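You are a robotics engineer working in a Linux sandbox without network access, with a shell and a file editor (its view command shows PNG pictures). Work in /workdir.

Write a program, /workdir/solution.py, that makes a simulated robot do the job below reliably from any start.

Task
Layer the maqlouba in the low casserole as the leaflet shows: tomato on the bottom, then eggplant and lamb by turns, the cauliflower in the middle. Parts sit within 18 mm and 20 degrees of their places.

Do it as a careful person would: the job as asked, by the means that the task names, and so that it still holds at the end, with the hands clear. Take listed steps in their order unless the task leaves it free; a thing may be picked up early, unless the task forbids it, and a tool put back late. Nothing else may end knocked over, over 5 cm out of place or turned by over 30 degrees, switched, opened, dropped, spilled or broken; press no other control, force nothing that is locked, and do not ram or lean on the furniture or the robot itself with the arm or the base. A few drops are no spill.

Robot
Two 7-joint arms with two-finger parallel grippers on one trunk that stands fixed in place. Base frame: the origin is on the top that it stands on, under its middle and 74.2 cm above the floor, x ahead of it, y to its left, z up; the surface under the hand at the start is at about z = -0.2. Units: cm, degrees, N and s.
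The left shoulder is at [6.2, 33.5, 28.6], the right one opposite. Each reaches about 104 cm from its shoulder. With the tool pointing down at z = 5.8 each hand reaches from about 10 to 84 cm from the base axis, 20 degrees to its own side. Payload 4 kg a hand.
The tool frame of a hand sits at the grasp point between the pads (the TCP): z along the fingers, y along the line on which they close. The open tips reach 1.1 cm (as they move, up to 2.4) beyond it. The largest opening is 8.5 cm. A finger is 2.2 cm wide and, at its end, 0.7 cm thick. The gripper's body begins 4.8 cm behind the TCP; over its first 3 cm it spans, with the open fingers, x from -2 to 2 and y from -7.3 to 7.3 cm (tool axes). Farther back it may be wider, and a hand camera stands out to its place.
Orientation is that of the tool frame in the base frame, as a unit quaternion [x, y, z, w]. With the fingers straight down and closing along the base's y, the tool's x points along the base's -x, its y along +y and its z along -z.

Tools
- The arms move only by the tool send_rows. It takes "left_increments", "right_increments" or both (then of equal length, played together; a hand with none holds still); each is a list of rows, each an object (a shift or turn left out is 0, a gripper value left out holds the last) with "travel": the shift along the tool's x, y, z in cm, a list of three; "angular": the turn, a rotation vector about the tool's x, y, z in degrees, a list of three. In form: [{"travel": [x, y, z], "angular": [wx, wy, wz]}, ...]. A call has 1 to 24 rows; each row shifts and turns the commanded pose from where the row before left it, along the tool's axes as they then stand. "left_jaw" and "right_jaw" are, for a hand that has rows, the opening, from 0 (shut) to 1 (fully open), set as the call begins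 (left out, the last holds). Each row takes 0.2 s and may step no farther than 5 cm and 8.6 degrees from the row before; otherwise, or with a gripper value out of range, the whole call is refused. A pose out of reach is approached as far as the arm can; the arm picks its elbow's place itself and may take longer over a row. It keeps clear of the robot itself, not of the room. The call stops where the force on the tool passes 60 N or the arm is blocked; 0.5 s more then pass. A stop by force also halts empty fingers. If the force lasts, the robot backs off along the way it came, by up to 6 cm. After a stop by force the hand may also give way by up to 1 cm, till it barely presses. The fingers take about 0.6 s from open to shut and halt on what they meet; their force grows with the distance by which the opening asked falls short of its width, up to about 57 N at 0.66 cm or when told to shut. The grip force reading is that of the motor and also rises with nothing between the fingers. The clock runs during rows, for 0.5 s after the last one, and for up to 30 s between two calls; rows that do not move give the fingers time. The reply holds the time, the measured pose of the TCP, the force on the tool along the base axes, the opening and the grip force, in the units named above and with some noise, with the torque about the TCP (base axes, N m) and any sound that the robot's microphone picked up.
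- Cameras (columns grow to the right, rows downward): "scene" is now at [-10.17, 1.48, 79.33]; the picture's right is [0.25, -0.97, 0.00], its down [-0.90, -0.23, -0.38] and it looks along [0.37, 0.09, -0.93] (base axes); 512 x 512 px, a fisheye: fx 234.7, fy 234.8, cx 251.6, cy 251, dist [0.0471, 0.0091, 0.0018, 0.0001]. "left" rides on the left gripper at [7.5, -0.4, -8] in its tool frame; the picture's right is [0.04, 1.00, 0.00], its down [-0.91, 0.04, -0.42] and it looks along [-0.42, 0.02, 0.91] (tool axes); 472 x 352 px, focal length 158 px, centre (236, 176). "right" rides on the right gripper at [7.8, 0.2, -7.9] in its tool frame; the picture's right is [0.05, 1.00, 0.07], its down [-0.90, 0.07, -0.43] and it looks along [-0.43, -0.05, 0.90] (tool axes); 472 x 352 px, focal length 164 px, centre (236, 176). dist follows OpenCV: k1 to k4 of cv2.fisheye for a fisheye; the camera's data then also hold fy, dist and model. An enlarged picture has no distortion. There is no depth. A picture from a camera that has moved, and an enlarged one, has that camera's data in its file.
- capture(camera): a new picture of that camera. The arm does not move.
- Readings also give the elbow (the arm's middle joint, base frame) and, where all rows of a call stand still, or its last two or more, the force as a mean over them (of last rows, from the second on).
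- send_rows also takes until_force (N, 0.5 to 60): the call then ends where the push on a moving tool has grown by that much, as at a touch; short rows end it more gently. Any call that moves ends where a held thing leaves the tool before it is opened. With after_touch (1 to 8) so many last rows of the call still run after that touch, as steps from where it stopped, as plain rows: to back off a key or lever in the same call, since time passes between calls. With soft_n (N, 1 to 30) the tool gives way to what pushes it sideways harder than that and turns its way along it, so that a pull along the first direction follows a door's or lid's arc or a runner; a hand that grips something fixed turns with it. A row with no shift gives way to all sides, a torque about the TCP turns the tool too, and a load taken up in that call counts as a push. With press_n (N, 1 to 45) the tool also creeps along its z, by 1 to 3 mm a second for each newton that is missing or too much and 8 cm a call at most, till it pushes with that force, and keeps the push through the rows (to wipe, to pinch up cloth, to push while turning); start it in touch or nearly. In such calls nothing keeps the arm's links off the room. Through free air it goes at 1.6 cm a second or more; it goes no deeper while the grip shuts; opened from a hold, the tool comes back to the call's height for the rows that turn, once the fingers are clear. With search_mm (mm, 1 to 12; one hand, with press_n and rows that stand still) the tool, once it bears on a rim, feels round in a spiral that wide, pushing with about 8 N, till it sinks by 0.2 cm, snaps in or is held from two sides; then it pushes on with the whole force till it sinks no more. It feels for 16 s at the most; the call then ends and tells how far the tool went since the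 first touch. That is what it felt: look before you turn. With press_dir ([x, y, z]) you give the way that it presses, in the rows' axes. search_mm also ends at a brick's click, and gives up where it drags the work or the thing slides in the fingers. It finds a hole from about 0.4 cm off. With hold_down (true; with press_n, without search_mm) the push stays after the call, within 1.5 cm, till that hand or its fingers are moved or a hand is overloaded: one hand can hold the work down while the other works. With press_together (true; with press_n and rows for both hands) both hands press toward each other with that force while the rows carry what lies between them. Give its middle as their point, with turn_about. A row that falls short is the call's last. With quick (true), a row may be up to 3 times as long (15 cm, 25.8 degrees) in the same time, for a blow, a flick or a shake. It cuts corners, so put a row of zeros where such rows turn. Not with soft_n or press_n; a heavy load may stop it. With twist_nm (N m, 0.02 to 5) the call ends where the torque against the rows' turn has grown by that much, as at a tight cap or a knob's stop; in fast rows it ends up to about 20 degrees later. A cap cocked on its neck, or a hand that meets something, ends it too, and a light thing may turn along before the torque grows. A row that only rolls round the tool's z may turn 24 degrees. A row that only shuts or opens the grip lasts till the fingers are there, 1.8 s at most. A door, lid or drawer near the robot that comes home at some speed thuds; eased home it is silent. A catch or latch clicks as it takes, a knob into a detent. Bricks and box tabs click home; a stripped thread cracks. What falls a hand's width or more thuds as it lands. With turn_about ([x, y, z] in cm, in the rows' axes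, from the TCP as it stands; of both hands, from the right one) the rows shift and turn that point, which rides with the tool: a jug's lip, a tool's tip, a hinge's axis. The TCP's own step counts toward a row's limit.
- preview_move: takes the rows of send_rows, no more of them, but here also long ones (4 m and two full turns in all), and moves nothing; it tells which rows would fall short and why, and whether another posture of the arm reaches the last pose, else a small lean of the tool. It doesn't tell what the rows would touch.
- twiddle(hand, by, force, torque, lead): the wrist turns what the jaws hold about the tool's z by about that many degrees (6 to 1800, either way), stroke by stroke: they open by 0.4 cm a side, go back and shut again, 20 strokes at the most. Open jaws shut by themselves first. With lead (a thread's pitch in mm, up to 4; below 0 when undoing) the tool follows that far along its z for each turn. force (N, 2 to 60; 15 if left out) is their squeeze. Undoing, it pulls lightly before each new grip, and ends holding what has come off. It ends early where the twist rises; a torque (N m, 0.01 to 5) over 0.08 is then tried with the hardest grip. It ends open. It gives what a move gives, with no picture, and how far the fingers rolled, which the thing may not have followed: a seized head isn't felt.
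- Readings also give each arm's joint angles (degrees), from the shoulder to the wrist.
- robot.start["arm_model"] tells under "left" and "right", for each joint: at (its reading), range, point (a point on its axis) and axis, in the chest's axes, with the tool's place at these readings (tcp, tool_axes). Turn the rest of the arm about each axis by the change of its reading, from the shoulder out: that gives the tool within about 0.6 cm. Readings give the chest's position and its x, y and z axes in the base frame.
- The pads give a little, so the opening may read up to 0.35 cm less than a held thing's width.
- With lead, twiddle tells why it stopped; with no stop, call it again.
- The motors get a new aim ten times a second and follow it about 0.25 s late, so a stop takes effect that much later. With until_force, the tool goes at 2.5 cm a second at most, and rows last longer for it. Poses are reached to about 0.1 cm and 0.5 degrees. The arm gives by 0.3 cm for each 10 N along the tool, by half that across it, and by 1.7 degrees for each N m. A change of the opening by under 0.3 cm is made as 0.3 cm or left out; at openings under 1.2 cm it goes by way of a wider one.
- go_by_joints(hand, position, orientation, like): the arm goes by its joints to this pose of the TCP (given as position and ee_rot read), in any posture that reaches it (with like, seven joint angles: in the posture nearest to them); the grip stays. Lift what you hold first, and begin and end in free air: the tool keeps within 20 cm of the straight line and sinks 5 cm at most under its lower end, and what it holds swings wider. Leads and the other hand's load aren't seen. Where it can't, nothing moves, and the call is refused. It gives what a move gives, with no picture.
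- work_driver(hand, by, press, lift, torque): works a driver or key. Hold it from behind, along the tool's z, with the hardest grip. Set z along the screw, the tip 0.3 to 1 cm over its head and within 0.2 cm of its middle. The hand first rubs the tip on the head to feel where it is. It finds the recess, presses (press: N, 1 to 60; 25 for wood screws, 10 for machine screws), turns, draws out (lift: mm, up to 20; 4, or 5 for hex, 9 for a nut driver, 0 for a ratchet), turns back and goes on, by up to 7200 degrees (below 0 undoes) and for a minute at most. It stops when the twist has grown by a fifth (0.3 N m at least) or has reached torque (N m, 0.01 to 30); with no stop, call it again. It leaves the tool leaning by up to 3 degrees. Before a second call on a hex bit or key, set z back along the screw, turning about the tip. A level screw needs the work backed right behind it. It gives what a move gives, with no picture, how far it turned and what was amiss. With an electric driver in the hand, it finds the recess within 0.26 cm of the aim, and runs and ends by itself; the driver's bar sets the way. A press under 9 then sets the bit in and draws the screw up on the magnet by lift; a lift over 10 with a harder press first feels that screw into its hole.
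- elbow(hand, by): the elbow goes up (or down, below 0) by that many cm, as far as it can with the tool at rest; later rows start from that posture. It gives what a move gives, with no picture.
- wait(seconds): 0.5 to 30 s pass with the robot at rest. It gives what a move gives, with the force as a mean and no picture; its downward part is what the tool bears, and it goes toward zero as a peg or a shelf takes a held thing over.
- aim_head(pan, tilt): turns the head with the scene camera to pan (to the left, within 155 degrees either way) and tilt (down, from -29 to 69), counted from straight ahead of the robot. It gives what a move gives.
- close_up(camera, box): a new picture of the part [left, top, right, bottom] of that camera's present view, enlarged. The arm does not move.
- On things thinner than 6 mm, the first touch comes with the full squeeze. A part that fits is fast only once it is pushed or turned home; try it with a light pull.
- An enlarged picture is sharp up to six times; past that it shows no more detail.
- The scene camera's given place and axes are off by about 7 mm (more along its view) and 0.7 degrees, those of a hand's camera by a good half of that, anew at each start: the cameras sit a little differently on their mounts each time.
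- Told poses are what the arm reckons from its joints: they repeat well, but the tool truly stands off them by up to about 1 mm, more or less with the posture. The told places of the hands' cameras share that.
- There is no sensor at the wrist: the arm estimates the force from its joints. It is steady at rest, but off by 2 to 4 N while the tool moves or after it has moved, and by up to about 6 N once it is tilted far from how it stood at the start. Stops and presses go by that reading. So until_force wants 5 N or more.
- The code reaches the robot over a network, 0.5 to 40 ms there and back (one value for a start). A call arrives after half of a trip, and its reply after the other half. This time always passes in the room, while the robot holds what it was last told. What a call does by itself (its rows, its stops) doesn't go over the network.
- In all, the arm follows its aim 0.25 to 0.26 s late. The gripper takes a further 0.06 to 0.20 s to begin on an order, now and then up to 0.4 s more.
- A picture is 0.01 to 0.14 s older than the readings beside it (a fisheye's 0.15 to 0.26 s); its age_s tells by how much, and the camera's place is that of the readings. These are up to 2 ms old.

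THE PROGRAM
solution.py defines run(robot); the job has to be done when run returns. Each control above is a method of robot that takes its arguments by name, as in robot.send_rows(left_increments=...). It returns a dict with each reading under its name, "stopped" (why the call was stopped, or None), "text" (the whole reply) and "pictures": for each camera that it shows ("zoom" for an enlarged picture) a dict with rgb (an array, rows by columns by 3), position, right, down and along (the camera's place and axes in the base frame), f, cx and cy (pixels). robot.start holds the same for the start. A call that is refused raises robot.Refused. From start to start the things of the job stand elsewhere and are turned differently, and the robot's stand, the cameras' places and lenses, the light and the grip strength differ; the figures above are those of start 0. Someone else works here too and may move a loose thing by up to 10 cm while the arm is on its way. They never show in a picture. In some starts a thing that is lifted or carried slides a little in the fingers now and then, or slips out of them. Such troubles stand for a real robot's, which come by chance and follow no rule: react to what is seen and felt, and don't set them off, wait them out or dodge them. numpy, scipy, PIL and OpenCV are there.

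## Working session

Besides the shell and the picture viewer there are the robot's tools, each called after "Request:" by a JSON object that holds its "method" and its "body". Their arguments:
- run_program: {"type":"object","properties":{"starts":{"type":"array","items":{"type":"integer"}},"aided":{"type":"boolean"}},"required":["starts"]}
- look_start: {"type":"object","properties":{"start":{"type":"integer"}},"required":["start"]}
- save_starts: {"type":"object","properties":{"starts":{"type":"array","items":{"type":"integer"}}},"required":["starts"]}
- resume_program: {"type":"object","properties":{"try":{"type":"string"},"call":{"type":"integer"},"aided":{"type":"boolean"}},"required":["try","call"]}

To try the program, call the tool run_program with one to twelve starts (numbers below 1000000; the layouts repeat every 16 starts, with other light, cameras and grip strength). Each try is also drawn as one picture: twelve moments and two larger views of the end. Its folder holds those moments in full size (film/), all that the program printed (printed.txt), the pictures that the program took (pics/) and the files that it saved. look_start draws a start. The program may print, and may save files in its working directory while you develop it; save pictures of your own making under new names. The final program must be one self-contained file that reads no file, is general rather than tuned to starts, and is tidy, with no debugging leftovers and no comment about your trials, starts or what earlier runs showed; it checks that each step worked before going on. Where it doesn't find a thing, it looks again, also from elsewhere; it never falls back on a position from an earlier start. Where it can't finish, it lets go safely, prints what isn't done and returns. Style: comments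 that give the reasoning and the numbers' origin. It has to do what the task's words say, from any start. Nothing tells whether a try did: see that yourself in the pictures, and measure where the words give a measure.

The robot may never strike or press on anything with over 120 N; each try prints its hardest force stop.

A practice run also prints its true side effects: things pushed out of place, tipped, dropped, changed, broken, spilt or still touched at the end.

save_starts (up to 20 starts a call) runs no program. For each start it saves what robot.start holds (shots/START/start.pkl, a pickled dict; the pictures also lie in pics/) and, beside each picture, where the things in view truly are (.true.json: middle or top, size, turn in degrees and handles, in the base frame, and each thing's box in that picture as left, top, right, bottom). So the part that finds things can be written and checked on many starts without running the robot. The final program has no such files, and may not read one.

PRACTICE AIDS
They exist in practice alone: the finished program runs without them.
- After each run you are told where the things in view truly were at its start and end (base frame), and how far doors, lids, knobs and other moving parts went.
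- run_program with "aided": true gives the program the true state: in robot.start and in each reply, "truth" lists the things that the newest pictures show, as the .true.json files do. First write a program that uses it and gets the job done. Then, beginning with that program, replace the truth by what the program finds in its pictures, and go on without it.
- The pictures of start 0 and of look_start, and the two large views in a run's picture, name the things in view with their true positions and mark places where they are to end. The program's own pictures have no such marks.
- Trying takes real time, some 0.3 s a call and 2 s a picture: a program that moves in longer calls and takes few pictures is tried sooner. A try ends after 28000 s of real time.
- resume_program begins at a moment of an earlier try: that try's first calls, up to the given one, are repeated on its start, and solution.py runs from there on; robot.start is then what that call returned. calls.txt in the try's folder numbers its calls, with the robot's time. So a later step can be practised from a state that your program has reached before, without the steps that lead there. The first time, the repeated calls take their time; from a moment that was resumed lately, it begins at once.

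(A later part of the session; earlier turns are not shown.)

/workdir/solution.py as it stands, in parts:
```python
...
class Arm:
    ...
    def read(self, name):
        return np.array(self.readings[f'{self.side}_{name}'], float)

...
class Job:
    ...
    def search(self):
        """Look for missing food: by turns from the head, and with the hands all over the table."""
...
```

```bash
cd /workdir && sed -n 900,1400p solution.py
```

```text
    """The casserole within `span` of a guess, at the guess's height, and how well it matches.
    First the rim is sought as one blurred ring, then by its outer and inner edge."""
    for blur, step, widths in ((0.3, 0.5, (0.5,)), (0.05, 0.1, (0, 1))):
        edges = Edges(view, pot.rim, blur)
        x, y, growth = grid(around(span, step), around(span, step),
                            around(scale_span, step / RIM_RADIUS))
        rims, scales = pot.rim + np.column_stack([x, y, 0 * x]), pot.scale + growth
        support = np.mean([edges.support(circle(rims, scales * (RIM_RADIUS - share * RIM_WIDTH)))
                           for share in widths], axis=0)
        pot = replace(pot, rim=rims[np.argmax(support)], scale=scales[np.argmax(support)])
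        span, scale_span = 0.8, min(scale_span, 0.05)
    return pot, support.max()


def stands_still(view, pot):
    """Whether the part of the rim that a view from close by shows is where it was."""
    edges = Edges(view, pot.rim, 0.05)
    x, y = grid(around(1.5, 0.15), around(1.5, 0.15))
    rims = pot.rim + np.column_stack([x, y, 0 * x])
    support = np.mean([edges.support(circle(rims, pot.scale * radius, 90))
                       for radius in (RIM_RADIUS, RIM_RADIUS - RIM_WIDTH)], axis=0)
    return support.max() > RIM_SEEN / 2 and norm(rims[np.argmax(support)] - pot.rim) < 0.5


def find_far_handle(views, pot, roughly):
    """The bearing of the handle that lies within 90 degrees of `roughly`."""
    # Each handle is a U of 0.8 cm wire, 1 cm under the rim; these are its outer and inner edge.
    shapes = [polyline(np.array([(12.8, half, -1), (far - 1, half, -1), (far, half - 1, -1),
                                 (far, 0, -1), (far, 1 - half, -1), (far - 1, -half, -1),
                                 (12.8, -half, -1)]), 4) * [side, side, 1]
              for far, half in ((HANDLE_REACH, HANDLE_HALF_WIDTH),
                                (HANDLE_REACH - 0.8, HANDLE_HALF_WIDTH - 0.8)) for side in (1, -1)]
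    bearings = roughly + around(90, 0.25)
    lines = pot.rim + pot.scale * np.einsum('bij,skj->bski', turn_about(UP, bearings), shapes)
    support = sum(Edges(view, pot.rim, 0.08).support(lines).mean(axis=1) for view in views)
    return bearings[np.argmax(ndimage.gaussian_filter1d(support, 2))]


def find_leaflet(view, pot):
    """The leaflet, which stands somewhere behind the casserole, and how well it matches."""
    corners = np.array([(-0.5, 0), (-0.5, 1), (0.5, 1), (0.5, 0), (-0.5, 0)])
    sheet = Leaflet(np.zeros(3), 0.0).on_sheet(
        *polyline(corners * [LEAFLET_WIDTH, LEAFLET_LENGTH], 10).T)
    backward, back, left = grid(around(70, 2), np.arange(12, 28, 0.6), around(12, 0.6))
    axes = turn_about(UP, backward)
    feet = [*pot.rim[:2], pot.table] + back[:, None] * axes[..., 0] + left[:, None] * axes[..., 1]
    support = Edges(view, pot.rim, 0.4).support(feet[:, None] + sheet @ np.swapaxes(axes, 1, 2))
    return Leaflet(feet[np.argmax(support)], backward[np.argmax(support)]), support.max()


def fit_rim(views, pot, height_doubt, camera_doubt):
    """Fit the rim, and with it the error of the camera's mounting, to views from one hand.

    The doubts say by how much the rim's height and the mounting (cm and degrees) may be off.
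    """
    marks = []
    for view in views:
        seen, support = find_rim(view, pot, 12, 0.08)
        if support < RIM_SEEN:
            raise Setback("the casserole's rim isn't seen")
        edges = Edges(view, seen.rim, 0.04)
        for radius in (RIM_RADIUS, RIM_RADIUS - RIM_WIDTH):
            pixels, _, strength = edges.snap(circle(seen.rim, seen.scale * radius, 90), 0.25)
            marks.append((view, radius, pixels, strength))

    def misfit(values):
        error, rim, scale = values[:6], values[6:9], values[9]
        parts = [error / camera_doubt, [(rim[2] - pot.rim[2]) / height_doubt]]
        for view, radius, pixels, strength in marks:
            hits = view.corrected(error).on_level(pixels, rim[2])
            parts.append(softened((norm(hits - rim) - scale * radius) / 0.05) * strength)
        return np.concatenate(parts)

    fit = least_squares(misfit, [*np.zeros(6), *seen.rim, pot.scale])
    # Edges lie about 0.03 cm from a good fit, which is a misfit of 0.4.
    if np.median(np.abs(fit.fun[7:]).reshape(len(views), -1), axis=1).max() > 0.95:
        raise Setback("the views of the casserole don't agree")
    error, pot = fit.x[:6], replace(pot, rim=fit.x[6:9], scale=fit.x[9])
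    pot.far_handle = find_far_handle([view.corrected(error) for view in views], pot, pot.far_handle)
    return pot, error


# The tones of each kind, as means and spreads over many lights and cameras. After the usual tone
# come a deep one for shade and a pale one for glare, where a kind needs them.
LOOKS = {'tomato': (((4.50, 0.77, 0.20), (0.25, 0.13, 0.18)),
                    ((4.10, 0.80, 0.75), (0.25, 0.12, 0.28)),
                    ((5.10, 0.35, -0.10), (0.20, 0.11, 0.08))),
         'eggplant': (((4.82, 0.16, 0.52), (0.20, 0.08, 0.11)),
                      ((4.40, 0.18, 0.90), (0.25, 0.10, 0.18))),
         'lamb': (((4.55, 0.24, 0.17), (0.20, 0.08, 0.10)),
                  ((4.75, 0.06, 0.00), (0.16, 0.07, 0.08))),
         'cauliflower': (((5.28, -0.03, 0.09), (0.20, 0.07, 0.08)),
                         ((4.70, 0.03, 0.18), (0.20, 0.05, 0.06)))}
UNLIKE = 4.5        # a tone this many spreads from a kind's mean isn't of that kind
SURE_SPOT = 0.31    # food is 0.33 to 0.75 enclosed by edges; board corners reach 0.28
SAME_FACE = 0.55    # two views of a face agree by 0.6 to 0.98, unrelated patches by up to 0.45
# The least support for a fitted outline: some 60 % of what each kind usually has.
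FITS = {'tomato': 0.42, 'eggplant': 0.42, 'lamb': 0.30, 'cauliflower': 0.27}
CLEAR_OUTLINE = 0.45        # pads, or a slice underneath, lend an outline up to 0.37
FIRM = (0.1, 0.1, 0.1)      # doubts that keep a fit from turning a piece


def unlikeness(kind, tone):
    return min(norm((tone - mean) / spread) for mean, spread in LOOKS[kind])


def tone_at(point, views):
    """The tone round a point, from the view that glare has bleached least."""
    patch = circle(point, np.linspace(0.5, 1.7, 5))
    found = [np.median(tones(view.sample(view.rgb, patch)), axis=(0, 1)) for view in views]
    return max(found, key=lambda tone: tone[1] + tone[2])


def spot(view, centre, span, scale):
    """Pieces, with rough places, that seem to lie on the level of `centre` within `span` of it.

    The picture is redrawn as seen from above. A piece is what has an edge on every side, 1.8 to
    3.4 cm from its middle; the square root makes a missing side count heavily.
    """
    cell = 0.15
    x, y = np.meshgrid(around(span, cell / 2), around(span, cell / 2))
    points = centre + np.stack([x, y, 0 * x], axis=-1)
    rgb, points = cv2.pyrDown(view.sample(view.rgb, points)), points[::2, ::2]
    edges = edge_field(rgb, 1.0) * view.shows(points)
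    sides = []
    for dx, dy, _ in heading(np.arange(0.0, 360, 15)):
        facing = 2 * (edges * complex(dx, -dy) ** 2).real - np.abs(edges)
        facing = cv2.GaussianBlur(np.maximum(facing, 0), (0, 0), 0.8)
        out = [np.roll(facing, (-round(cells * dy), -round(cells * dx)), (0, 1))
               for cells in np.arange(1.8, 3.4, cell) / cell]
        sides.append([np.max(out[first:first + 5], axis=0) for first in (0, 2, 4, 6)])
    enclosed = np.max(np.mean(np.sqrt(np.array(sides) + 0.01), axis=0) ** 2, axis=0)
    enclosed = cv2.GaussianBlur(enclosed, (0, 0), 1.0)
    peaks = (enclosed == ndimage.maximum_filter(enclosed, int(5 / cell))) & (enclosed > 0.2)
    pieces = []
    for point, score in zip(points[peaks], enclosed[peaks]):
        tone = tone_at(point, [view])
        kind = min(LOOKS, key=lambda each: unlikeness(each, tone))
        # A very clear outline counts even where glare has taken its colour.
        if view.shows(circle(point, 2.5)).all() and (unlikeness(kind, tone) < UNLIKE
                                                     or score > 0.45):
            pieces.append(Piece(kind, scale, point, score=float(score), tone=tone))
    return pieces


def best_seen(pieces, count):
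    return sorted(pieces, key=lambda piece: -piece.score)[:count]


def same_spot(a, b):
    """Whether two middles are too near each other to be those of two pieces."""
    return level_distance(a, b) < min(SIZES['lamb'])


def distinct(pieces):
    """Of pieces that would overlap, the best seen one."""
    kept = []
    for piece in sorted(pieces, key=lambda each: (not each.measured, -each.score)):
        if not any(same_spot(piece.centre, other.centre) for other in kept):
            kept.append(piece)
    return kept


@lru_cache
def surface(kind):
    """Points whose hull is a piece at scale 1."""
    if kind != 'lamb':
        return SIZES[kind] * np.vstack([circle(height * UP, radius, 48) for height, radius
                                        in SLICE_PROFILES.get(kind, FLORET_PROFILE)])
    direction, rise = grid(np.arange(0.0, 360, 30), np.radians(np.arange(-75, 90, 30)))
    ball = heading(direction) * np.cos(rise)[:, None] + UP * np.sin(rise)[:, None]
    return np.vstack([centre + LAMB_BALL_RADIUS * ball for centre in LAMB_BALLS])


def outlines(piece, view):
    """The lines, from a piece's middle, along which it shows edges: its silhouette and a slice's
    nearer rim."""
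    points = piece.scale * surface(piece.kind) @ piece.axes.T
    pixels = view.project(piece.centre + points).astype(np.float32)
    hull = cv2.convexHull(pixels, returnPoints=False).ravel()
    hull = np.append(hull, hull[0])
    along = np.cumsum([0, *norm(np.diff(pixels[hull], axis=0))])
    lines = [np.column_stack([np.interp(np.linspace(0, along[-1], 37), along, column)
                              for column in points[hull].T])]
    if piece.kind in SLICE_PROFILES:
        height, radius = SLICE_PROFILES[piece.kind][-1]
        side = np.sign(piece.axes[:, 2] @ (view.position - piece.centre))
        lines.append(circle(side * height * UP, radius) * piece.size @ piece.axes.T)
    return np.array(lines)


def same_pattern(pair, middle, axes, half, slack, radius=np.inf):
    """How well two views agree on the pattern of a square patch, flat or on a ball, that may lie
    up to `slack` off in one of them; also the patch's middle by that match, and its axes."""
    cell = 0.04
    margin = round(slack / cell)
    x, y = np.meshgrid(around(half + slack, cell), around(half + slack, cell))
    patch = middle + np.stack([x, y, -(x ** 2 + y ** 2) / (2 * radius)], axis=-1) @ axes.T
    first, second = (view.sample(pattern, patch) for view, pattern in pair)
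    _, agreement, _, where = cv2.minMaxLoc(cv2.matchTemplate(
        second, first[margin:-margin, margin:-margin], cv2.TM_CCORR_NORMED))
    seen = middle, middle + axes[:, :2] @ (np.array(where) - margin) * cell
    cameras = np.array([view.position for view, _ in pair])
    return agreement, crossing(cameras, seen - cameras), axes


class Gauge:
    """Measures pieces near a point by fitting their outlines to one or more close views."""

    def __init__(self, views, point):
        self.views = views
        self.blurred = [Edges(view, point, 0.15) for view in views]
        self.sharp = [Edges(view, point, 0.05) for view in views]

    @staticmethod
    def support(piece, all_edges, shifts):
        centres = (piece.centre + shifts)[..., None, None, :]
        return np.mean([edges.support(centres + outlines(piece, edges.view)).mean(axis=-1)
                        for edges in all_edges], axis=0)

    def slide(self, piece, spans):
        """The piece at the best of some places within `spans` along the three axes."""
        shifts = np.column_stack(grid(*map(around, spans, (0.3, 0.3, 0.6))))
        support = self.support(piece, self.blurred, shifts)
        return replace(piece, centre=piece.centre + shifts[np.argmax(support)], score=support.max())

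    def refine(self, piece, shift_doubt=(2, 2, 2), turn_doubt=(15, 15, 15)):
        """Pull a piece's outlines onto the nearest edges. The doubts say how readily it shifts
        along and turns about each axis. The floret is too lumpy for sharp edges, and too round
        to show a turn."""
        lumpy = piece.kind == 'cauliflower'
        all_edges = self.blurred if lumpy else self.sharp
        doubt = np.array([*shift_doubt, *(FIRM if lumpy else turn_doubt)])
        moved = np.zeros(6)

        def misfit(change):
            axes = turn(change[3:])
            parts = [(moved + change) / doubt]
            for edges, line, found, normals, strength in marks:
                pixels = edges.project(piece.centre + change[:3] + line @ axes.T)[0]
                gaps = dot(pixels - found, normals) / edges.pixels_per_cm
                parts.append(softened(2 * gaps / reach) * strength)
            return np.concatenate(parts)

        for reach in (0.5, 0.35, 0.25, 0.15):
            marks = [(edges, line, *edges.snap(piece.centre + line, reach))
                     for edges in all_edges for line in outlines(piece, edges.view)]
            step = least_squares(misfit, np.zeros(6), x_scale=doubt, max_nfev=4).x
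            moved += step
            piece = replace(piece, centre=piece.centre + step[:3], axes=turn(step[3:]) @ piece.axes)
        return replace(piece, score=self.support(piece, all_edges, 0.0), measured=True,
                       tone=tone_at(piece.centre, self.views))

    def pairs(self):
        return combinations([(edges.view, fine_pattern(edges)) for edges in self.sharp], 2)

    def face(self, piece):
        """A slice at the height and tilt at which two views show the same pattern on its face,
        with their agreement as its score. This gives the tilt to a degree, which the outline
        doesn't, since a slice's dark side merges with its shadow."""
        found = []
        for pair in self.pairs():
            top, axes = piece.centre + piece.size[2] / 2 * piece.axes[:, 2], piece.axes
            for span, step in ((30, 10), (8, 4), (2, 1)):
                agreement, top, axes = max((same_pattern(pair, top, tilt @ axes, 1.56, 1.04)
                                            for tilt in tilts(span, step)), key=itemgetter(0))
            found.append(replace(piece, centre=top - piece.size[2] / 2 * axes[:, 2], axes=axes,
                                 score=agreement))
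        return max(found, key=lambda each: each.score)

    def cut_face(self, floret):
        """The floret turned over, if it shows its cut face. Its outline is much the same either
        way, but two views then agree better on a flat patch than on a round one, and that patch
        is evenly lit."""
        # The ball's middle, and its distances from the cut and from the round side.
        ball, cut, radius = floret.centre - 0.4 * UP, 1.27, 2.07
        for pair in self.pairs():
            sights = np.array([view.position - ball for view, _ in pair])
            flat, middle, axes = max(
                (same_pattern(pair, ball + cut * axes[:, 2], axes, 0.9, 0.3)
                 for axes in tilts(70, 7) if angle_between(sights, axes[:, 2]).max() < 70),
                key=itemgetter(0))
            curved = max(same_pattern(pair, middle + 0.1 * axes[:, 2], tilt @ axes, 0.9, 0.3,
                                      radius)[0] for tilt in tilts(14, 7))
            patch = middle + circle(0 * UP, np.linspace(0.3, 1.0, 8)) @ axes.T
            # Brightness varies by 5 % over the cut, and by 10 to 20 % over the buds.
            uneven = np.mean([tones(view.sample(view.rgb, patch))[..., 0].std()
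                              for view, _ in pair])
            if (flat > max(curved + 0.03, 0.7) and uneven < 0.075
                    and abs(norm(middle - ball) - cut) < 0.35):
                tip = swing(UP, -axes[:, 2])
                axes = turn(tip) @ turn_about(UP, bearing(tip))     # its x axis is the hinge
                return self.refine(replace(
                    floret, centre=middle + floret.size[2] / 2 * axes[:, 2], axes=axes))
        return floret

    def starts(self, guess, rotations, count):
        """The best rough poses near a guess, of one for each rotation."""
        return best_seen([self.slide(replace(guess, axes=axes), (1.2, 1.2, 1.8))
                          for axes in rotations], count)

    def fit(self, guess, surprise=0.05):
        """The best pose near a guess. Rare ways of lying have to fit better by the margin
        `surprise`, since they would otherwise win by chance."""
        if guess.kind in SLICE_PROFILES:
            return self.fit_slice(guess)
        return (self.fit_chunk if guess.kind == 'lamb' else self.fit_floret)(guess, surprise)

    def fit_slice(self, guess):
        flat, = self.starts(guess, [np.eye(3)], 1)
        faced = self.face(flat)
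        if faced.score < SAME_FACE or faced.tilt > 30:
            # Either glare hides its pattern, or it leans steeply on something.
            steep = [each for each in map(self.face, self.starts(guess, tilts(75, 15), 4))
                     if each.score > SAME_FACE]
            return best_seen([self.refine(each, turn_doubt=FIRM) for each in (flat, *steep)], 1)[0]
        # The outline only shifts it within the plane of its face.
        found, normal = faced, faced.axes[:, 2]
        for _ in range(2):
            found = self.refine(found, (2, 2, 0.01), FIRM)
            found.centre += (faced.centre - found.centre) @ normal / normal[2] * UP
        return found

    def fit_floret(self, guess, surprise):
        """A floret on its side shows by the flat in its outlines, if there are three or more."""
        floret = self.cut_face(self.refine(*self.starts(guess, [np.eye(3)], 1)))
        if floret.tilt > 90 or len(self.views) < 3:
            return floret
        hinge, tilt = grid(np.arange(0.0, 360, 20), (60, 80, 100, 120))
        tipped = self.refine(*self.starts(
            floret, turn_about(UP, hinge) @ turn_about(heading(0.0), tilt), 1))
        return tipped if tipped.score > floret.score + surprise else floret

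    def fit_chunk(self, guess, surprise):
        """A chunk may lie on any face, or lean."""
        spins = turn_about(UP, bearing(guess.axes[:, 0]) + np.arange(0, 360, 20))
        fits = []
        for tip in LAMB_RESTS:
            margin = surprise * any(tip)
            for start in self.starts(guess, spins @ turn(tip), 3):
                resting = self.refine(start, turn_doubt=(0.3, 0.3, 15))
                leaning = self.refine(resting)
                # Nothing here is thin enough to lean it by under 9 degrees.
                fits += [(resting, margin)] + [(leaning, margin + 0.04)] * int(leaning.tilt > 9)
        if guess.fallen:        # it may be wedged in at any angle
            starts = self.starts(guess, Rotation.random(600, random_state=0).as_matrix(), 25)
            fits += [(self.refine(self.refine(start)), surprise + 0.04) for start in starts]
        return max(fits, key=lambda fit: (convincing(fit[0]), fit[0].score - fit[1]))[0]

    def identify(self, guess):
        """The piece that lies near a guess, or None. Its tone proposes, its outline decides."""
        tone = tone_at(guess.centre, self.views)
        limit = min(UNLIKE + 1, *(unlikeness(kind, tone) + 2.5 for kind in LOOKS))
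        fits = [self.fit(replace(guess, kind=kind)) for kind in LOOKS
                if unlikeness(kind, tone) < limit]
        return max(filter(convincing, fits), default=None,
                   key=lambda fit: fit.score - 0.06 * unlikeness(fit.kind, fit.tone))

    def ledge(self, piece, height):
        """The way from a piece to a straight edge beside it at the given height, or None."""
        direction, distance = grid(np.arange(0.0, 360, 4), np.arange(1.0, 5.6, 0.15))
        ways = distance[:, None] * heading(direction)
        lines = ((at_height(piece.centre, height) + ways)[:, None]
                 + around(5, 0.5)[:, None] * heading(direction + 90)[:, None])
        support = np.mean([edges.support(lines) for edges in self.blurred], axis=0)
        return ways[np.argmax(support)] if support.max() > 0.35 else None


def convincing(piece):
    return piece.score > FITS[piece.kind] and unlikeness(piece.kind, piece.tone) < UNLIKE


def find_in_hand(view, held, squash):
    """The pose of a held piece in one view, all in the tool frame. It can only have slid or swung
    between the pads, and is taken to have done so only if that fits clearly better."""
    # The grip narrows the piece to the share `squash` and makes it bulge; the view is stretched
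    # to undo that.
    stretch = squash ** np.array([-0.4, 1, -0.4])
    gauge = Gauge([replace(view, position=held.centre + (view.position - held.centre) / stretch,
                           axes=stretch[:, None] * view.axes)], held.centre)
    # The floret's outline is too vague to tell its distance from the camera.
    depth = 0.05 if held.kind == 'cauliflower' else 0.6
    starts = [(held, 0.0)]
    for angle in around(0 if held.kind == 'cauliflower' else 24, 8):
        swung = replace(held, axes=turn([0, angle, 0]) @ held.axes)
        starts.append((gauge.slide(swung, (1.5, 0, depth)), 0.08 + abs(angle) / 100))
    fits = [(gauge.refine(start, (1, 0.1, depth / 4), (0.3, 3, 0.3)), margin)
            for start, margin in starts]
    return max(fits, key=lambda fit: fit[0].score - fit[1])[0]


def recognise(expected, views, pot):
    """Find the pieces that should be in the casserole; return those found and those missing."""
    middle = pot.floor + 2 * UP
    gauge = Gauge(views, middle)
    found, lost, missing = [], [], []
    for piece in expected:
        covered = any(other.measured and lies_on(other, piece) for other in expected)
        seen = gauge.refine(piece, (1, 1, 0.02), (0.1, 0.1, 5)) if piece.measured else piece
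        if piece.measured and seen.score > (0.5 if covered else 0.8) * FITS[piece.kind]:
            found.append(seen)
        else:
            lost.append(piece)
    spots = []
    for piece in sorted(lost, key=lambda each: (each.fallen, each.measured, -each.centre[2])):
        def believable(fit):
            # Just where a piece was laid, a clear outline counts even if glare took its colour.
            as_laid = norm(fit.centre - piece.centre) < 0.6 and fit.score > CLEAR_OUTLINE
            shows_through = any(
                lies_on(fit, other) and unlikeness(other.kind, fit.tone)
                < unlikeness(fit.kind, fit.tone) - 1 for other in found)
            return ((as_laid or convincing(fit) and not shows_through)
                    and fit.centre[2] - fit.size[2] / 2 > pot.floor[2] - 0.6
                    and all(norm(fit.centre - other.centre) > 1.0 for other in found))

        def fits(starts):
            return list(filter(believable, (
                gauge.fit(replace(piece, centre=start), surprise=0.05 if piece.fallen else 0.12)
                for start in starts)))

        good = fits([piece.centre])
        if piece.fallen or not good:
            spots = spots or [each for view in views for each in spot(view, middle, 13, 1.0)]
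            good += fits([each.centre for each in distinct(spots)
                          if pot.holds(each.centre) and unlikeness(piece.kind, each.tone) < UNLIKE
                          and not any(other.kind == each.kind for other in found
                                      if level_distance(other.centre, each.centre) < 1.2)])
        if good:
            found.append(max(good, key=lambda fit: fit.score))
        elif piece.measured and any(lies_on(other, piece) for other in found):
            found.append(piece)
        else:
            missing.append(piece)
    return found, missing


# --------------------------------------------------------------------------------------------
# Planning: what is to be moved next, how to grip it and how to lay it down
# --------------------------------------------------------------------------------------------
# About three times each kind's weight, and far under the 7 N that dent soft food.
GRIP_FORCES = {'tomato': 1.0, 'eggplant': 1.0, 'lamb': 1.5, 'cauliflower': 1.2}
# How far each kind yields to the jaws under one to two newtons.
GIVES = {'tomato': 0.3, 'eggplant': 0.13, 'lamb': 0.13, 'cauliflower': 0.13}
LIFT = 4.0          # the last stretch to a piece, and the first away with it
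DETOUR = 5.0        # the cost of putting a piece down outside to grip it anew


@dataclass
class Grasp:
    cost: float
    position: np.ndarray
    axes: np.ndarray
    near: np.ndarray        # the position from which the fingers go down beside the piece
    width: float
    opening: float
    held: Piece             # the piece in the tool frame


@dataclass
class Release:
    cost: float
    position: np.ndarray
    axes: np.ndarray


def in_place(piece, place):
    """The task allows 1.8 cm and 20 degrees; the rest of that is left for errors of measurement.
    Slices are alike on both faces, and only the lamb has a length. A floret on its round side
    stands 0.8 cm too high."""
    turned = np.abs(wrap(angle_between(piece.axes.T, place.axes.T), 180))
    tilt = turned[2] if piece.kind in SLICE_PROFILES else piece.tilt
    return (piece.kind == place.kind and not piece.fallen and tilt < 15
            and norm(piece.centre - place.centre) < 1.3
            and (piece.kind != 'lamb' or turned[0] < 15)
            and (piece.kind != 'cauliflower' or piece.centre[2] < place.centre[2] + 0.5))


def overlap(a, b):
    return level_distance(a.centre, b.centre) < (a.size[1] + b.size[1]) / 2


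def lies_on(upper, lower):
    return upper.centre[2] > lower.centre[2] + 0.4 and overlap(upper, lower)


def open_places(world):
    return [(step, place) for step, place in world.pot.places()
            if not any(in_place(piece, place) for piece in world.inside)]


def next_places(world):
    """The open places of the leaflet's first unfinished step."""
    places = open_places(world)
    return [place for step, place in places if step == places[0][0]]


def strays(pieces, pot):
    places = pot.places()
    return [piece for piece in pieces if not any(in_place(piece, place) for _, place in places)]
```

```bash
cd /workdir && sed -n 1400,1750p solution.py
```

```text
def in_the_way(world):
    """The topmost piece in the casserole that is out of place or lies on one that is, or None."""
    return max((piece for stray in strays(world.inside, world.pot) for piece in world.inside
                if piece is stray or lies_on(piece, stray)),
               key=lambda piece: piece.centre[2], default=None)


def detours(world, arm, held, source):
    """The ways to put a piece down on a clearing: how it would lie, its spins and their costs.

    One regrip turns a piece by at most a quarter, and less from a cramped spot, so it may have
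    to rest on another face first. It has to do so where the hand can lean far to both sides.
    """
    spins = np.arange(0, 360, 30)
    spin, lean = grid(spins, (-40, 25))     # the wrist allows more with the camera underneath
    axes = turn_about(UP, spin + 90) @ FINGERS_DOWN @ turn_about(CLOSING, lean)
    clearings = []
    for point in world.clearings:
        cost = world.cost(arm, point + 2.2 * UP - 1.1 * axes[..., 2], axes, 6.5, target=source)
        either_way_round = cost.reshape(2, -1, 2).sum(axis=2).min(axis=0, initial=20)
        clearings.append((point, 3 * effort(arm, point), np.tile(either_way_round, 2)))
    clearings.sort(key=lambda each: each[1] + each[2].min())
    rests = {'lamb': LAMB_RESTS, 'cauliflower': ((0, 0, 0), (135, 0, 0))}
    for tip, (point, awkward, cramped) in product(rests.get(held.kind, ((0, 0, 0),)),
                                                  clearings[:4]):
        lying = replace(held, axes=turn(tip))
        cramped = any(tip) * np.roll(cramped, 3 if tip[1] else 0)       # jaws along the hinge
        yield (replace(lying, centre=point + lying.reach(-UP) * UP), spins,
               DETOUR * (1 + (norm(tip) / 60) ** 2) + awkward + cramped)


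def plan_release(world, arm, held, width, source=None, limit=BLOCKED):
    """The cheapest pose at which to let go of a piece, if one costs less than `limit`: over one
    of the next places that is free, or else over a clearing. `source` is where the piece lies
    now, if it hasn't been taken yet."""
    spins = np.arange(0, 360, 180 if held.kind == 'lamb' else 15)
    others = [piece for piece in strays(world.inside, world.pot) if piece is not source]
    targets = [(place, spins, 0 * spins) for place in next_places(world)
               if place.kind == held.kind and not held.fallen
               and not any(overlap(place, other) for other in others)]
    if limit > DETOUR:
        targets += detours(world, arm, held, source)
    best = Release(limit, None, None)
    for target, spins, detour in targets:
        if detour.min() >= best.cost:
            continue
        # A piece may be let go a little tilted or off its place if that gives the hand room; over
        # a clearing, a little high. The floret has to be righted in one go, which takes more of
        # both: it falls on its cut face from tilts of up to 48 degrees.
        leeway, offsets = 20, around(0.6, 0.3)[:, None] * target.axes[:, 1]
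        if detour.any():
            leeway, highest = (40, 3.0) if held.kind == 'cauliflower' else (20, 1.2)
            offsets = np.linspace(0 * UP, highest * UP, 4)
        which, slack, offset = grid(range(len(spins)), around(leeway, 10.0), range(len(offsets)))
        axes = (turn_about(UP, spins[which]) @ target.axes @ held.axes.T
                @ turn_about(CLOSING, slack))
        # The piece ends on the surface, unless the pads would touch that first.
        down = -axes[:, 2]
        pads = tip_reach(width) * down[:, 2] + np.abs(down[:, :2]) @ [PAD_HALF_WIDTH, width / 2]
        height = (target.centre[2] - target.reach(-UP)
                  + np.maximum(down @ held.centre + held.reach(down), pads + 0.1))
        position = at_height(target.centre - axes @ held.centre, height) + offsets[offset]
        cost = (detour[which] + leeway / 7 * (slack / leeway) ** 2 + (1 - down[:, 2])
                + (norm(offsets[offset]) / 0.6) ** 1.5
                + world.cost(arm, position, axes, width + 0.6, held, source)
                + world.strain(arm, at_height(position, world.travel_height(arm)), axes) / 2
                + world.distrust(arm, position, axes))
        if source is None:      # of nearly equal poses, the nearest
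            cost += (level_distance(position, arm.position) / 60
                     + norm(turn_vector(arm.axes.T @ axes)) / 300)
        i = np.argmin(cost)
        if cost[i] < best.cost:
            best = Release(cost[i], position[i], axes[i])
    return best


def grasps(world, arm, piece, skew):
    """For each way of holding a piece, the grasp with most room. Where the direction of the jaws
    matters, `skew` turns them from the best one; 45 is the farthest."""
    standing = np.argmax(np.abs(piece.axes[2])) if piece.kind == 'lamb' else 2
    upward = piece.axes[:, standing] * np.sign(piece.axes[2, standing])
    height = piece.size[standing]
    # `ways` are the lines on which the jaws may close, with the piece's width along them; `gaps`
    # say how high over its underside the pads end, with the cost of holding it less deeply.
    if piece.kind == 'lamb':
        sides = (turn_about(upward, skew) @ piece.axes).T
        widths = np.maximum(piece.size, piece.reach(sides) + piece.reach(-sides))
        ways = [(sign * sides[[i]], widths[i])
                for i in range(3) if i != standing for sign in (1, -1)]
        upward = UP if standing != 2 and angle_between(upward, UP) < 14 else upward
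        gaps = ((0.7, 0), (1.6, 1.3))
    elif piece.kind == 'cauliflower' and piece.tilt > 90:
        # It is righted about the line on which the jaws close, as the hand leans farthest so.
        hinge = heading(bearing(np.cross(UP, upward)) + 2 * skew)
        ways, upward = [(sign * hinge[None], piece.size[0]) for sign in (1, -1)], UP
        gaps = ((0.7, 0), (1.3, 1.3))
    else:
        ways = [] if skew else [(heading(np.arange(0.0, 360, 10)) @ piece.axes.T, piece.size[0])]
        gaps = ((0.45 if piece.kind == 'cauliflower' else 0.2, 0),)
    # Which face is up can't be told well on a chunk that leans steeply or a floret that is hemmed
    # in, so these count as fallen until they have been put down on a clearing.
    taken = replace(piece, fallen=(piece.kind == 'lamb' and angle_between(upward, UP) > 25
                                   or piece.kind == 'cauliflower' and piece in world.inside))
    for (closing, width), (gap, shallow), tilt in product(ways, gaps, around(52.5, 7.5)):
        across = unit(np.cross(upward, closing))
        closing = np.cross(across, upward)
        axes = (np.stack([across, closing, np.cross(across, closing)], axis=-1)
                @ turn([0, tilt, 0]))
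        # A tilted pad stands on a corner. Its cross-section at the height of the grip is centred
        # on the piece.
        rise, slope = max(height / 2 - gap, 0.6), np.radians(abs(tilt) + 1e-6)
        middle = min(rise / np.tan(2 * slope),
                     PAD_HALF_WIDTH / np.cos(slope) - rise * np.tan(slope))
        side = 1 if tilt >= 0 else -1
        position = (piece.centre + (gap - height / 2) * upward
                    + side * (PAD_HALF_WIDTH * axes[..., 0] - middle * across)
                    - tip_reach(width - 0.15) * axes[..., 2])
        near = position + LIFT * unit(UP - closing[:, 2:] * closing)
        above = at_height(under_open_sky(near), world.travel_height(arm))
        # A chunk's ends taper toward its top, where slick pads slide off them.
        by_ends = width > 1.1 * piece.size[1]
        common = (shallow * (3 if by_ends else 1) + (tilt / 30) ** 2 + 6 * closing[:, 2] ** 2
                  + world.cost(arm, above, axes, width + 1.8, target=piece) / 2
                  + world.distrust(arm, position, axes))
        options = []
        for opening, narrow in ((width + 1.8, 0), (width + 0.9, 0.6)):
            cost = common + narrow + np.maximum(
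                *(world.cost(arm, each, axes, opening, target=piece) for each in (near, position)))
            if piece.ledge is not None and gap < BOARD_THICKNESS:
                finger = np.abs(unit(piece.ledge) @ axes)[:, :2] @ [1.5, opening / 2 + 1.3]
                cost += np.clip(finger + 0.3 - norm(piece.ledge), 0, 1) * 3
            i = np.argmin(cost)
            options.append(Grasp(cost[i], position[i], axes[i], near[i], width, opening,
                                 taken.moved(-position[i] @ axes[i], axes[i].T)))
        yield min(options, key=lambda grasp: grasp.cost)


def plan_grasp(world, arm, piece):
    """The grasp for which taking the piece and laying it down cost least together, or None."""
    best, least = None, BLOCKED
    for skew in (0, 15, -15, 30, -30, 45):
        awry = np.sqrt(abs(skew))       # such a grip may turn the piece, so it is a late resort
        if awry >= least:
            break
        for grasp in sorted(grasps(world, arm, piece, skew), key=lambda each: each.cost):
            if awry + grasp.cost >= least:
                break
            release = plan_release(world, arm, grasp.held, grasp.width, piece,
                                   least - awry - grasp.cost)
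            if release.position is not None:
                best, least = grasp, awry + grasp.cost + release.cost
    return best


def effort(arm, point):
    """Roughly how awkward a point is for an arm; it works best some 42 cm from its own foot and
    over 30 cm from that of the other arm."""
    own, other = level_distance(point, arm.shoulder * [[1, 1, 1], [1, -1, 1]])
    return ((own - 42) / 25) ** 2 + (max(30 - other, 0) / 12) ** 2


# --------------------------------------------------------------------------------------------
# The job
# --------------------------------------------------------------------------------------------
class Job:
    def __init__(self, robot):
        self.robot = robot
        self.arms = [Arm(robot, side) for side in ('left', 'right')]
        self.world = None
        self.busy = None        # the arm that worked last
        self.empty = []         # points at which a close look found nothing
        self.dropped = set()    # the kinds of which a piece has slipped from the fingers
        self.prepared = False
        self.searches = self.setbacks = self.slips = 0      # since a piece last came to its place

    # ---- moving --------------------------------------------------------------------------

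    def rise(self, arm):
        height = self.world.travel_height(arm)
        if arm.position[2] < height - 1.5:
            arm.go_to(under_open_sky(arm.position))
            arm.go_to(at_height(arm.position, height))

    def travel(self, arm, position, axes):
        """Joints 1 and 3 may wind against each other, toward their stops, when the upper arm
        passes the vertical. They are wound back before going on, with the wrist 28 cm out."""
        if abs(arm.read('joint angles')[2]) > 75:
            direction = np.clip(arm.polar()[1], -40, 40)
            poses = arm.from_polar(np.column_stack(
                grid(28, direction + around(60, 15), 24, 0, 0, 0)))
            cost = (self.world.cost(arm, *poses, FULL_OPENING, passing=True)
                    + norm(poses[0] - arm.position) / 100)
            for pose in cheapest(*poses, cost, 1):
                with suppress(NoPath, self.robot.Refused):
                    self.fly(arm, *pose)
                    arm.unwind()
        self.fly(arm, position, axes)

    def fly(self, arm, position, axes):
        """Go to a pose over the things on the table; empty fingers open on the way. Farther to
        the side than ever before, the hand goes slowly and feels for a wall."""
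        world = self.world
        self.rise(arm)
        try:
            poses = world.route(arm, position, axes)
            known = world.known_part(arm, poses)
            opening = FULL_OPENING if arm.held is None else None
            arm.go(poses[:known], opening)
            arm.go(poses[known:], opening, until_force=2 * TOUCH_FORCE)
            world.note_visit(arm)
        except Setback:
            world.failed.append((arm, position, axes))
            raise
        finally:
            arm.raise_elbow()

    def rest(self, arm, point):
        """Take an arm out of the way of work at a point and at the casserole."""
        for position, axes in self.world.resting_poses(arm, point):
            with suppress(NoPath):
                if norm(position - arm.position) > 1:
                    self.travel(arm, position, axes)
                return
        raise NoPath(f"the {arm.side} arm can't get out of the way")

    def use(self, arm, point):
        try:
            self.rest(self.world.other(arm), point)
        except NoPath:
            self.rest(arm, point)
            self.rest(self.world.other(arm), point)
        self.busy = arm
        return arm

    def bother(self, arm, point):
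        """The effort of bringing something from a point, more for each failure there."""
        failures = sum(each is arm and level_distance(position, point) < 8
                       for each, position, _ in self.world.failed)
        return effort(arm, point) + effort(arm, self.world.pot.rim) / 2 + 0.6 * failures

    def arm_for(self, point):
        return self.use(min(self.arms, key=lambda arm: self.bother(arm, point)
                            - 0.3 * (arm is self.busy)), point)

    def fold(self, arm):
        """Draw a hand in and up, where it hides little and looks down on the arm's own foot. It
        comes straight in before it swings, since a wall may be near."""
        distance, direction = arm.polar()[:2]
        arm.go(arm.curve([arm.polar(), [min(distance, 36), direction, 33, 0, 0, 0]]))
        arm.raise_elbow()
        arm.go(arm.curve([arm.polar(), [18, direction, 47, 0, 0, 0], [18, 0, 47, 0, 0, 0]]))

    # ---- looking -------------------------------------------------------------------------

    def overlook(self):
        """Fold the arms; return the casserole and the leaflet as the head sees them, and enlarged
        views of the table with their middles."""
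        for arm in self.arms:
            self.fold(arm)
        for pan, tilt in ((-10, 60), (25, 50), (-45, 50)):
            self.robot.aim_head(pan=pan, tilt=tilt)
            scene = View.of(self.robot.capture(camera='scene')['pictures']['scene'])
            # The search covers what both arms reach, on the top that the robot stands on.
            pot, seen = find_rim(scene, Pot(np.array([40, 0, POT_DEPTH]), 0.97, 0), 40, 0.12)
            leaflet, read = find_leaflet(scene, pot)
            if min(seen, read) > 0.35:
                break
        else:
            raise Setback("the casserole and the leaflet aren't seen")
        tiles = []
        for back, left in product((-19, 17), (-40, 0, 40)):
            middle = at_height(pot.rim, 0) + turn_about(UP, leaflet.backward) @ [back, left, 0]
            reply = self.robot.close_up(camera='scene', box=scene.box_round(circle(middle, 25)))
            tiles.append((View.of(reply['pictures']['zoom']), middle))
        # The hands see what the mast and the arms' columns hide from the head.
        hidden = [(arm, np.array([13, np.sign(arm.shoulder[1]) * out, 0]))
                  for arm in self.arms for out in (12, 52)]
        return pot, leaflet, tiles, [(arm.view(circle(at, 22)), at) for arm, at in hidden]

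    def take_stock(self, seen_pot, leaflet, head_tiles, hand_tiles):
        """Find the food in the views from `overlook`."""
        world = self.world
        # The head camera's error shows at the casserole, unless that has been moved since.
        error = world.pot.rim - seen_pot.rim
        error *= norm(error) < 4
        world.leaflet = replace(leaflet, foot=leaflet.foot + error)
        world.outside, self.empty = [], []
        for view, middle in head_tiles:
            self.note_spots(replace(view, position=view.position + error), middle, 25)
        for view, middle in hand_tiles:
            self.note_spots(view, middle, 22)

    def note_spots(self, view, middle, span):
        """Add what a view shows outside the casserole to the known pieces."""
        world = self.world
        spots = [piece for piece in
                 spot(view, at_height(middle, world.pot.table + 2), span, world.pot.scale)
                 if world.sight_clearance(piece.centre, view.position) > -1.5
                 and world.pot.distance(piece.centre) > 0
                 and world.leaflet.distance(piece.centre) > 0
                 and world.leaflet.local(piece.centre)[0] < LEAFLET_DEPTH
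                 and piece.centre[0] > -6       # the table ends behind the robot's feet
                 and all(level_distance(piece.centre, point) > 2 for point in self.empty)]
        for piece in spots:
            if piece.score > SURE_SPOT:
                world.note_free(piece.centre)
        world.outside = distinct(world.outside + spots)
        world.clearings = [point for point in world.clearings if all(
            level_distance(piece.centre, point) > 6 for piece in spots if piece.score > SURE_SPOT)]
        return spots

    def look(self, arm, point, earlier=(), height=19.0):
        """A view down on a point from another side than the earlier ones."""
        for pose in self.world.viewpoints(arm, point, height, [view.position for view in earlier]):
            try:
                self.travel(arm, *pose)
            except NoPath:
                continue
            return arm.view(circle(point, 0.55 * height))
        self.world.failed.append((arm, point, np.zeros((3, 3))))
        raise Setback("the hand can't look at a place")

    def measure(self, views, point):
        """Fit the pieces round a point outside the casserole; return the one at it, or None."""
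        world, gauge = self.world, Gauge(views, point)
        spots = [piece for view in views for piece in self.note_spots(view, point, 11)]
        found = []
        for piece in distinct(spots):
            same = [each.centre for each in spots if same_spot(each.centre, piece.centre)]
            if len(same) > 1 and level_distance(piece.centre, point) < 8:
                found.append(gauge.identify(replace(piece, centre=np.mean(same, axis=0))))
        found = distinct(filter(None, found))
        settled = np.array([point, *(piece.centre for piece in found)])
        world.outside = found + [piece for piece in world.outside
                                 if not same_spot(piece.centre, settled).any()]
        for piece in found:
            if same_spot(piece.centre, point):
                piece.ledge = gauge.ledge(piece, world.pot.table + BOARD_THICKNESS)
                return piece
        return None

    def inspect(self, arm, guess):
        """Look closely at a piece outside the casserole. If it isn't there, look over the
        surroundings for it and return None."""
        point = at_height(guess.centre, self.world.pot.table + 2)
        views = [self.look(arm, point)]
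        views.append(self.look(arm, point, views))
        piece = self.measure(views, point)
        missed = piece is None and guess.score > SURE_SPOT
        # Two views may also mislead about a piece that seems tipped or may have tumbled.
```

```bash
cd /workdir && sed -n 1750,2012p solution.py
```

```text
        # Two views may also mislead about a piece that seems tipped or may have tumbled.
        if missed or piece and (piece.tilt > 45 or piece.kind in self.dropped):
            with suppress(Setback):
                for _ in range(2):
                    views.append(self.look(arm, point, views))
            piece = self.measure(views, point)
        if piece is None:
            self.empty.append(point)
            if missed:
                self.note_spots(self.look(arm, point, height=34), point, 20)
        return piece

    def review(self, arm):
        """Measure all that should be in the casserole."""
        world = self.world
        middle = world.pot.floor + 2 * UP
        views = [self.look(arm, middle, height=22)]
        for _ in range(2):
            views.append(self.look(arm, middle, views, height=22))
            found, missing = recognise(world.inside, views, world.pot)
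            if not missing and not strays(found, world.pot):
                break
            if len(views) == 2 and self.locate_pot(arm):
                return
        world.inside = found
        if missing:
            self.note_spots(self.look(arm, middle, height=40), middle, 25)

    def locate_pot(self, arm):
        """Measure the casserole anew; return whether it has moved. What is in it went along."""
        world, old = self.world, self.world.pot
        self.travel(arm, *world.over_pot(arm, 0, (0, 0, 26)))
        new, _ = fit_rim([arm.view()], old, height_doubt=0.001, camera_doubt=0.001)
        if norm(new.rim - old.rim) < 0.3 and abs(new.far_handle - old.far_handle) < 2.5:
            return False
        world.pot = replace(new, scale=old.scale)
        axes = turn_about(UP, new.far_handle - old.far_handle)
        world.inside = [piece.moved(new.rim - axes @ old.rim, axes) for piece in world.inside]
        return True

    def calibrate(self, arm):
        """Find the error of a hand camera's mounting, and with it the casserole. Views with the
        hand turned, shifted and lowered give all but the height; a touch of the floor adds that."""
        world = self.world
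        views = []
        for roll, rim in ((0, (0, 0, 28)), (-90, (3, 0, 19)), (0, (3, 12, 19)), (90, (3, 0, 19)),
                          (0, (3, -12, 19)), (0, (5, 0, 14))):
            with suppress(NoPath):
                self.travel(arm, *world.over_pot(arm, roll, rim))
                views.append(arm.told_view(circle(world.pot.rim, 17)))
        if len(views) < 3:
            raise Setback("the hand can't look at the casserole from enough sides")
        world.pot, _ = fit_rim(views, world.pot, height_doubt=1.0, camera_doubt=0.4)
        floor, axes = world.pot.floor, arm.axes
        self.travel(arm, at_height(floor, world.travel_height(arm) + 1), axes)
        arm.go(arm.line(floor + (tip_reach(2.0) + 1.8) * UP), opening=2.0)
        if not arm.feel_way_to(arm.position - 3.5 * UP):
            raise Setback("the casserole's floor isn't felt")
        position, axes = arm.measured_pose()
        felt = position[2] - np.abs(axes[2]) @ [PAD_HALF_WIDTH, 0, tip_reach(arm.opening)]
        world.pot, arm.camera_error = fit_rim(
            views, replace(world.pot, rim=world.pot.rim + (felt - floor[2]) * UP),
            height_doubt=0.02, camera_doubt=0.4)

    def search(self):
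        """Look for missing food: by turns from the head, and with the hands all over the table."""
        world = self.world
        self.searches += 1
        if self.searches % 2:
            for arm in self.arms:
                self.rest(arm, world.pot.rim)
            self.take_stock(*self.overlook())
            return
        for left, back in product((-42, -14, 14, 42), (-25, -5, 15)):
            point = world.pot.floor + turn_about(UP, world.leaflet.backward) @ [back, left, 0]
            if world.frame_distance(point) > 3:
                with suppress(Setback):
                    self.note_spots(self.look(self.arm_for(point), point, height=34), point, 20)

    # ---- handling ------------------------------------------------------------------------

    def pick(self, arm, piece):
        world = self.world
        grasp = plan_grasp(world, arm, piece)
        if grasp is None:
            world.failed.append((arm, piece.centre, np.zeros((3, 3))))
            raise Setback(f'no grasp of the {piece.kind} has room')
        near, entry = grasp.near, under_open_sky(grasp.near)
        self.travel(arm, at_height(entry, max(near[2], world.travel_height(arm))), grasp.axes)
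        try:
            arm.go(arm.line(entry), grasp.opening)
            arm.go_to(near)
            gauge = Gauge([arm.view(circle(piece.centre, 6))], piece.centre)
            seen = gauge.refine(piece, (1, 1, 0.01), FIRM)
            if norm(seen.centre - piece.centre) > 0.5 or seen.score < 0.8 * FITS[piece.kind]:
                raise Setback(f"the {piece.kind} isn't where it was")
            if arm.feel_way_to(grasp.position) > 0.6:
                raise Setback(f'a finger met something beside the {piece.kind}')
            # A slice may slip once by chance; more slips, or a heavier piece's, mean slick pads.
            firmer = 0.4 * (np.clip(self.slips - 1, 0, 2) + (piece.kind in self.dropped))
            if not arm.grip(grasp.width, GIVES[piece.kind], GRIP_FORCES[piece.kind] + firmer):
                raise Setback(f"the fingers don't feel the {piece.kind}")
        except Setback:
            world.failed.append((arm, grasp.position, grasp.axes))
            piece.measured = False
            arm.set_jaws(grasp.opening)
            arm.follow(arm.line(near))
            raise
        arm.held = grasp.held.moved((grasp.position - arm.position) @ arm.axes, np.eye(3))
        arm.held_width = grasp.width if piece.kind in SLICE_PROFILES else arm.opening + 0.1
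        if piece in world.inside:
            world.inside.remove(piece)
        else:
            world.outside.remove(piece)
            if piece.tilt < 5 and (piece.ledge is None or norm(piece.ledge) > 2.5):
                world.clearings.append(piece.centre - piece.reach(-UP) * UP)
        arm.go(arm.line(near, step=1.0))

    def check_grip(self, arm):
        """See how the piece sits in the fingers, which it may have slid in or slipped out of."""
        world, held = self.world, arm.held
        where = held.moved(arm.position, arm.axes)
        view = arm.view(circle(where.centre, 4.5))
        view = replace(view, position=(view.position - arm.position) @ arm.axes,
                       axes=arm.axes.T @ view.axes)
        seen = find_in_hand(view, held, arm.opening / arm.held_width)
        # Glare may hide its outline, and a tomato may press very lightly; either sign will do.
        if seen.score > CLEAR_OUTLINE or arm.feels_piece():
            arm.held = seen if convincing(seen) else held
            return
        arm.held = None
        self.slips += 1
        self.dropped |= {held.kind} - set(SLICE_PROFILES)       # slices have no wrong side
        arm.set_jaws(FULL_OPENING if arm.position[2] > world.pot.rim[2] else arm.held_width + 0.6)
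        fallen = replace(where, centre=at_height(where.centre, world.pot.table + 2),
                         axes=np.eye(3), measured=False, score=1.0, fallen=True)
        (world.inside if world.pot.holds(fallen.centre) else world.outside).append(fallen)
        raise Setback(f"the {held.kind} isn't in the fingers")

    def lay_down(self, arm):
        world = self.world
        height = world.travel_height(arm)
        self.rise(arm)
        for _ in range(4):
            self.check_grip(arm)
            release = plan_release(world, arm, arm.held, arm.held_width)
            if release.position is None:
                raise Setback(f'there is no room to lay the {arm.held.kind} down')
            above = at_height(release.position, height)
            if norm(above - arm.position) > 2 or norm(turn_vector(arm.axes.T @ release.axes)) > 20:
                self.travel(arm, above, release.axes)
            elif (not world.pot.holds(above) or stands_still(arm.view(), world.pot)
                  or not self.locate_pot(arm)):
                break
        else:
            raise Setback(f'the {arm.held.kind} or the casserole keeps moving')
        arm.go(arm.line(above, release.axes))
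        arm.go(arm.line(release.position + 3 * UP))
        if arm.feel_way_to(release.position) > max(0.7, arm.held.size[2] / 3):
            world.failed.append((arm, release.position, release.axes))
            raise Setback(f'the {arm.held.kind} met something on its way down')
        laid = replace(arm.held.moved(arm.position, arm.axes), measured=False, score=1.0,
                       fallen=False)
        arm.set_jaws(arm.held_width + 0.6)
        arm.held = None
        (world.inside if world.pot.holds(laid.centre) else world.outside).append(laid)
        arm.go(arm.line(above, step=1.5))

    # ---- the order of things -------------------------------------------------------------

    def prepare(self):
        pot, leaflet, *tiles = self.overlook()
        self.world = World(self.arms, replace(pot, far_handle=leaflet.backward), leaflet)
        self.take_stock(pot, leaflet, *tiles)       # roughly, to learn where the table is free
        for arm in self.arms:
            self.calibrate(self.use(arm, pot.rim))
        self.take_stock(pot, leaflet, *tiles)
        self.prepared = True

    def likeliest(self, kind):
        """The piece outside that is surest to be of a kind and easiest to bring, or None."""
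        def rank(piece):
            doubt = 0 if piece.kind == kind else 2 + min(unlikeness(kind, piece.tone), 9) / 3
            return (doubt + 4 * (not piece.measured and piece.score < SURE_SPOT) - piece.score
                    + min(self.bother(arm, piece.centre) for arm in self.arms))

        def possible(piece):
            if piece.measured:
                return piece.kind == kind
            # Each search in vain admits fainter spots. Glare makes slices look like the floret.
            return (piece.score > SURE_SPOT - 0.03 * (1 + self.searches)
                    and self.world.depth_in_free(piece.centre) > -10
                    and (piece.kind in (kind, 'cauliflower')
                         or unlikeness(kind, piece.tone) < UNLIKE - 1 + self.searches))

        return min(filter(possible, self.world.outside), key=rank, default=None)

    def step(self):
        """Do the next thing; return whether the job is done."""
        world = self.world
        holding = [arm for arm in self.arms if arm.held is not None]
        if not self.prepared:
            self.prepare()
        elif holding:
            self.lay_down(holding[0])
        elif not all(piece.measured for piece in world.inside):
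            self.review(self.use(self.busy, world.pot.rim) if self.setbacks < 2
                        else self.arm_for(world.pot.rim))
        elif stray := in_the_way(world):
            self.pick(self.arm_for(stray.centre), stray)
        elif places := next_places(world):
            guess = self.likeliest(places[0].kind)
            if guess is None:
                # It may also have fallen into the casserole unseen.
                world.inside.append(replace(places[0], measured=False, fallen=True))
                self.search()
                raise Setback(f'no more {places[0].kind} was in sight')
            arm = self.arm_for(guess.centre)
            piece = self.inspect(arm, guess)
            if piece is not None and piece.kind == places[0].kind:
                self.pick(arm, piece)
        else:
            return True
        return False

    def work(self):
        """Step on until the job is done or many steps have brought it no further."""
        fewest, idle = np.inf, 0
        while idle < 40 and self.setbacks < 14:
            try:
                if self.step():
                    return
            except Setback as setback:
                print(f'Trying again: {setback}.')
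                self.setbacks += 1
            idle += 1
            if self.prepared and len(open_places(self.world)) < fewest:
                fewest = len(open_places(self.world))
                idle = self.searches = self.setbacks = self.slips = 0

    def wind_up(self):
        """Put down what is still held, take the hands away and tell what isn't done."""
        if self.world is None:
            print('Not done: nothing has been laid.')
            return
        for arm in self.arms:
            with suppress(Setback, self.robot.Refused):
                if arm.held is not None:
                    arm.feel_way_to(at_height(arm.position, self.world.pot.table))
                    arm.set_jaws(arm.held_width + 0.6)
                    arm.held = None
                self.rest(arm, self.world.pot.rim)
        for step, place in open_places(self.world):
            print(f'Not done: step {step + 2} of the leaflet lacks a piece of {place.kind}.')


def run(robot):
    job = Job(robot)
    try:
        job.work()
    except robot.Refused as refusal:
        print(f'Stopping: {refusal}')
    job.wind_up()
```

```bash
cd /workdir && python - <<'E'
import ast,re
src=open('solution.py').read()
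t=ast.parse(src)
names=set()
for n in ast.walk(t):
    if isinstance(n,(ast.FunctionDef,ast.ClassDef)): names.add(n.name)
for n in t.body:
    if isinstance(n,ast.Assign):
        for x in ast.walk(n.targets[0]):
            if isinstance(x,ast.Name): names.add(x.id)
    if isinstance(n,(ast.Import,ast.ImportFrom)):
        for a in n.names: names.add(a.asname or a.name)
print('unused:',[n for n in names if len(re.findall(r'\b'+n+r'\b',src))<2])
print([l for l in src.splitlines() if re.search(r'truth|open\(|pickle|trial|\brun \d|start \d|debug',l)])
E
md5sum solution.py; cp solution.py /tmp/solution_final_047.py
```

```text
unused: []
[]
4357ef65c5edc512337b829c5b4db58c  solution.py
```

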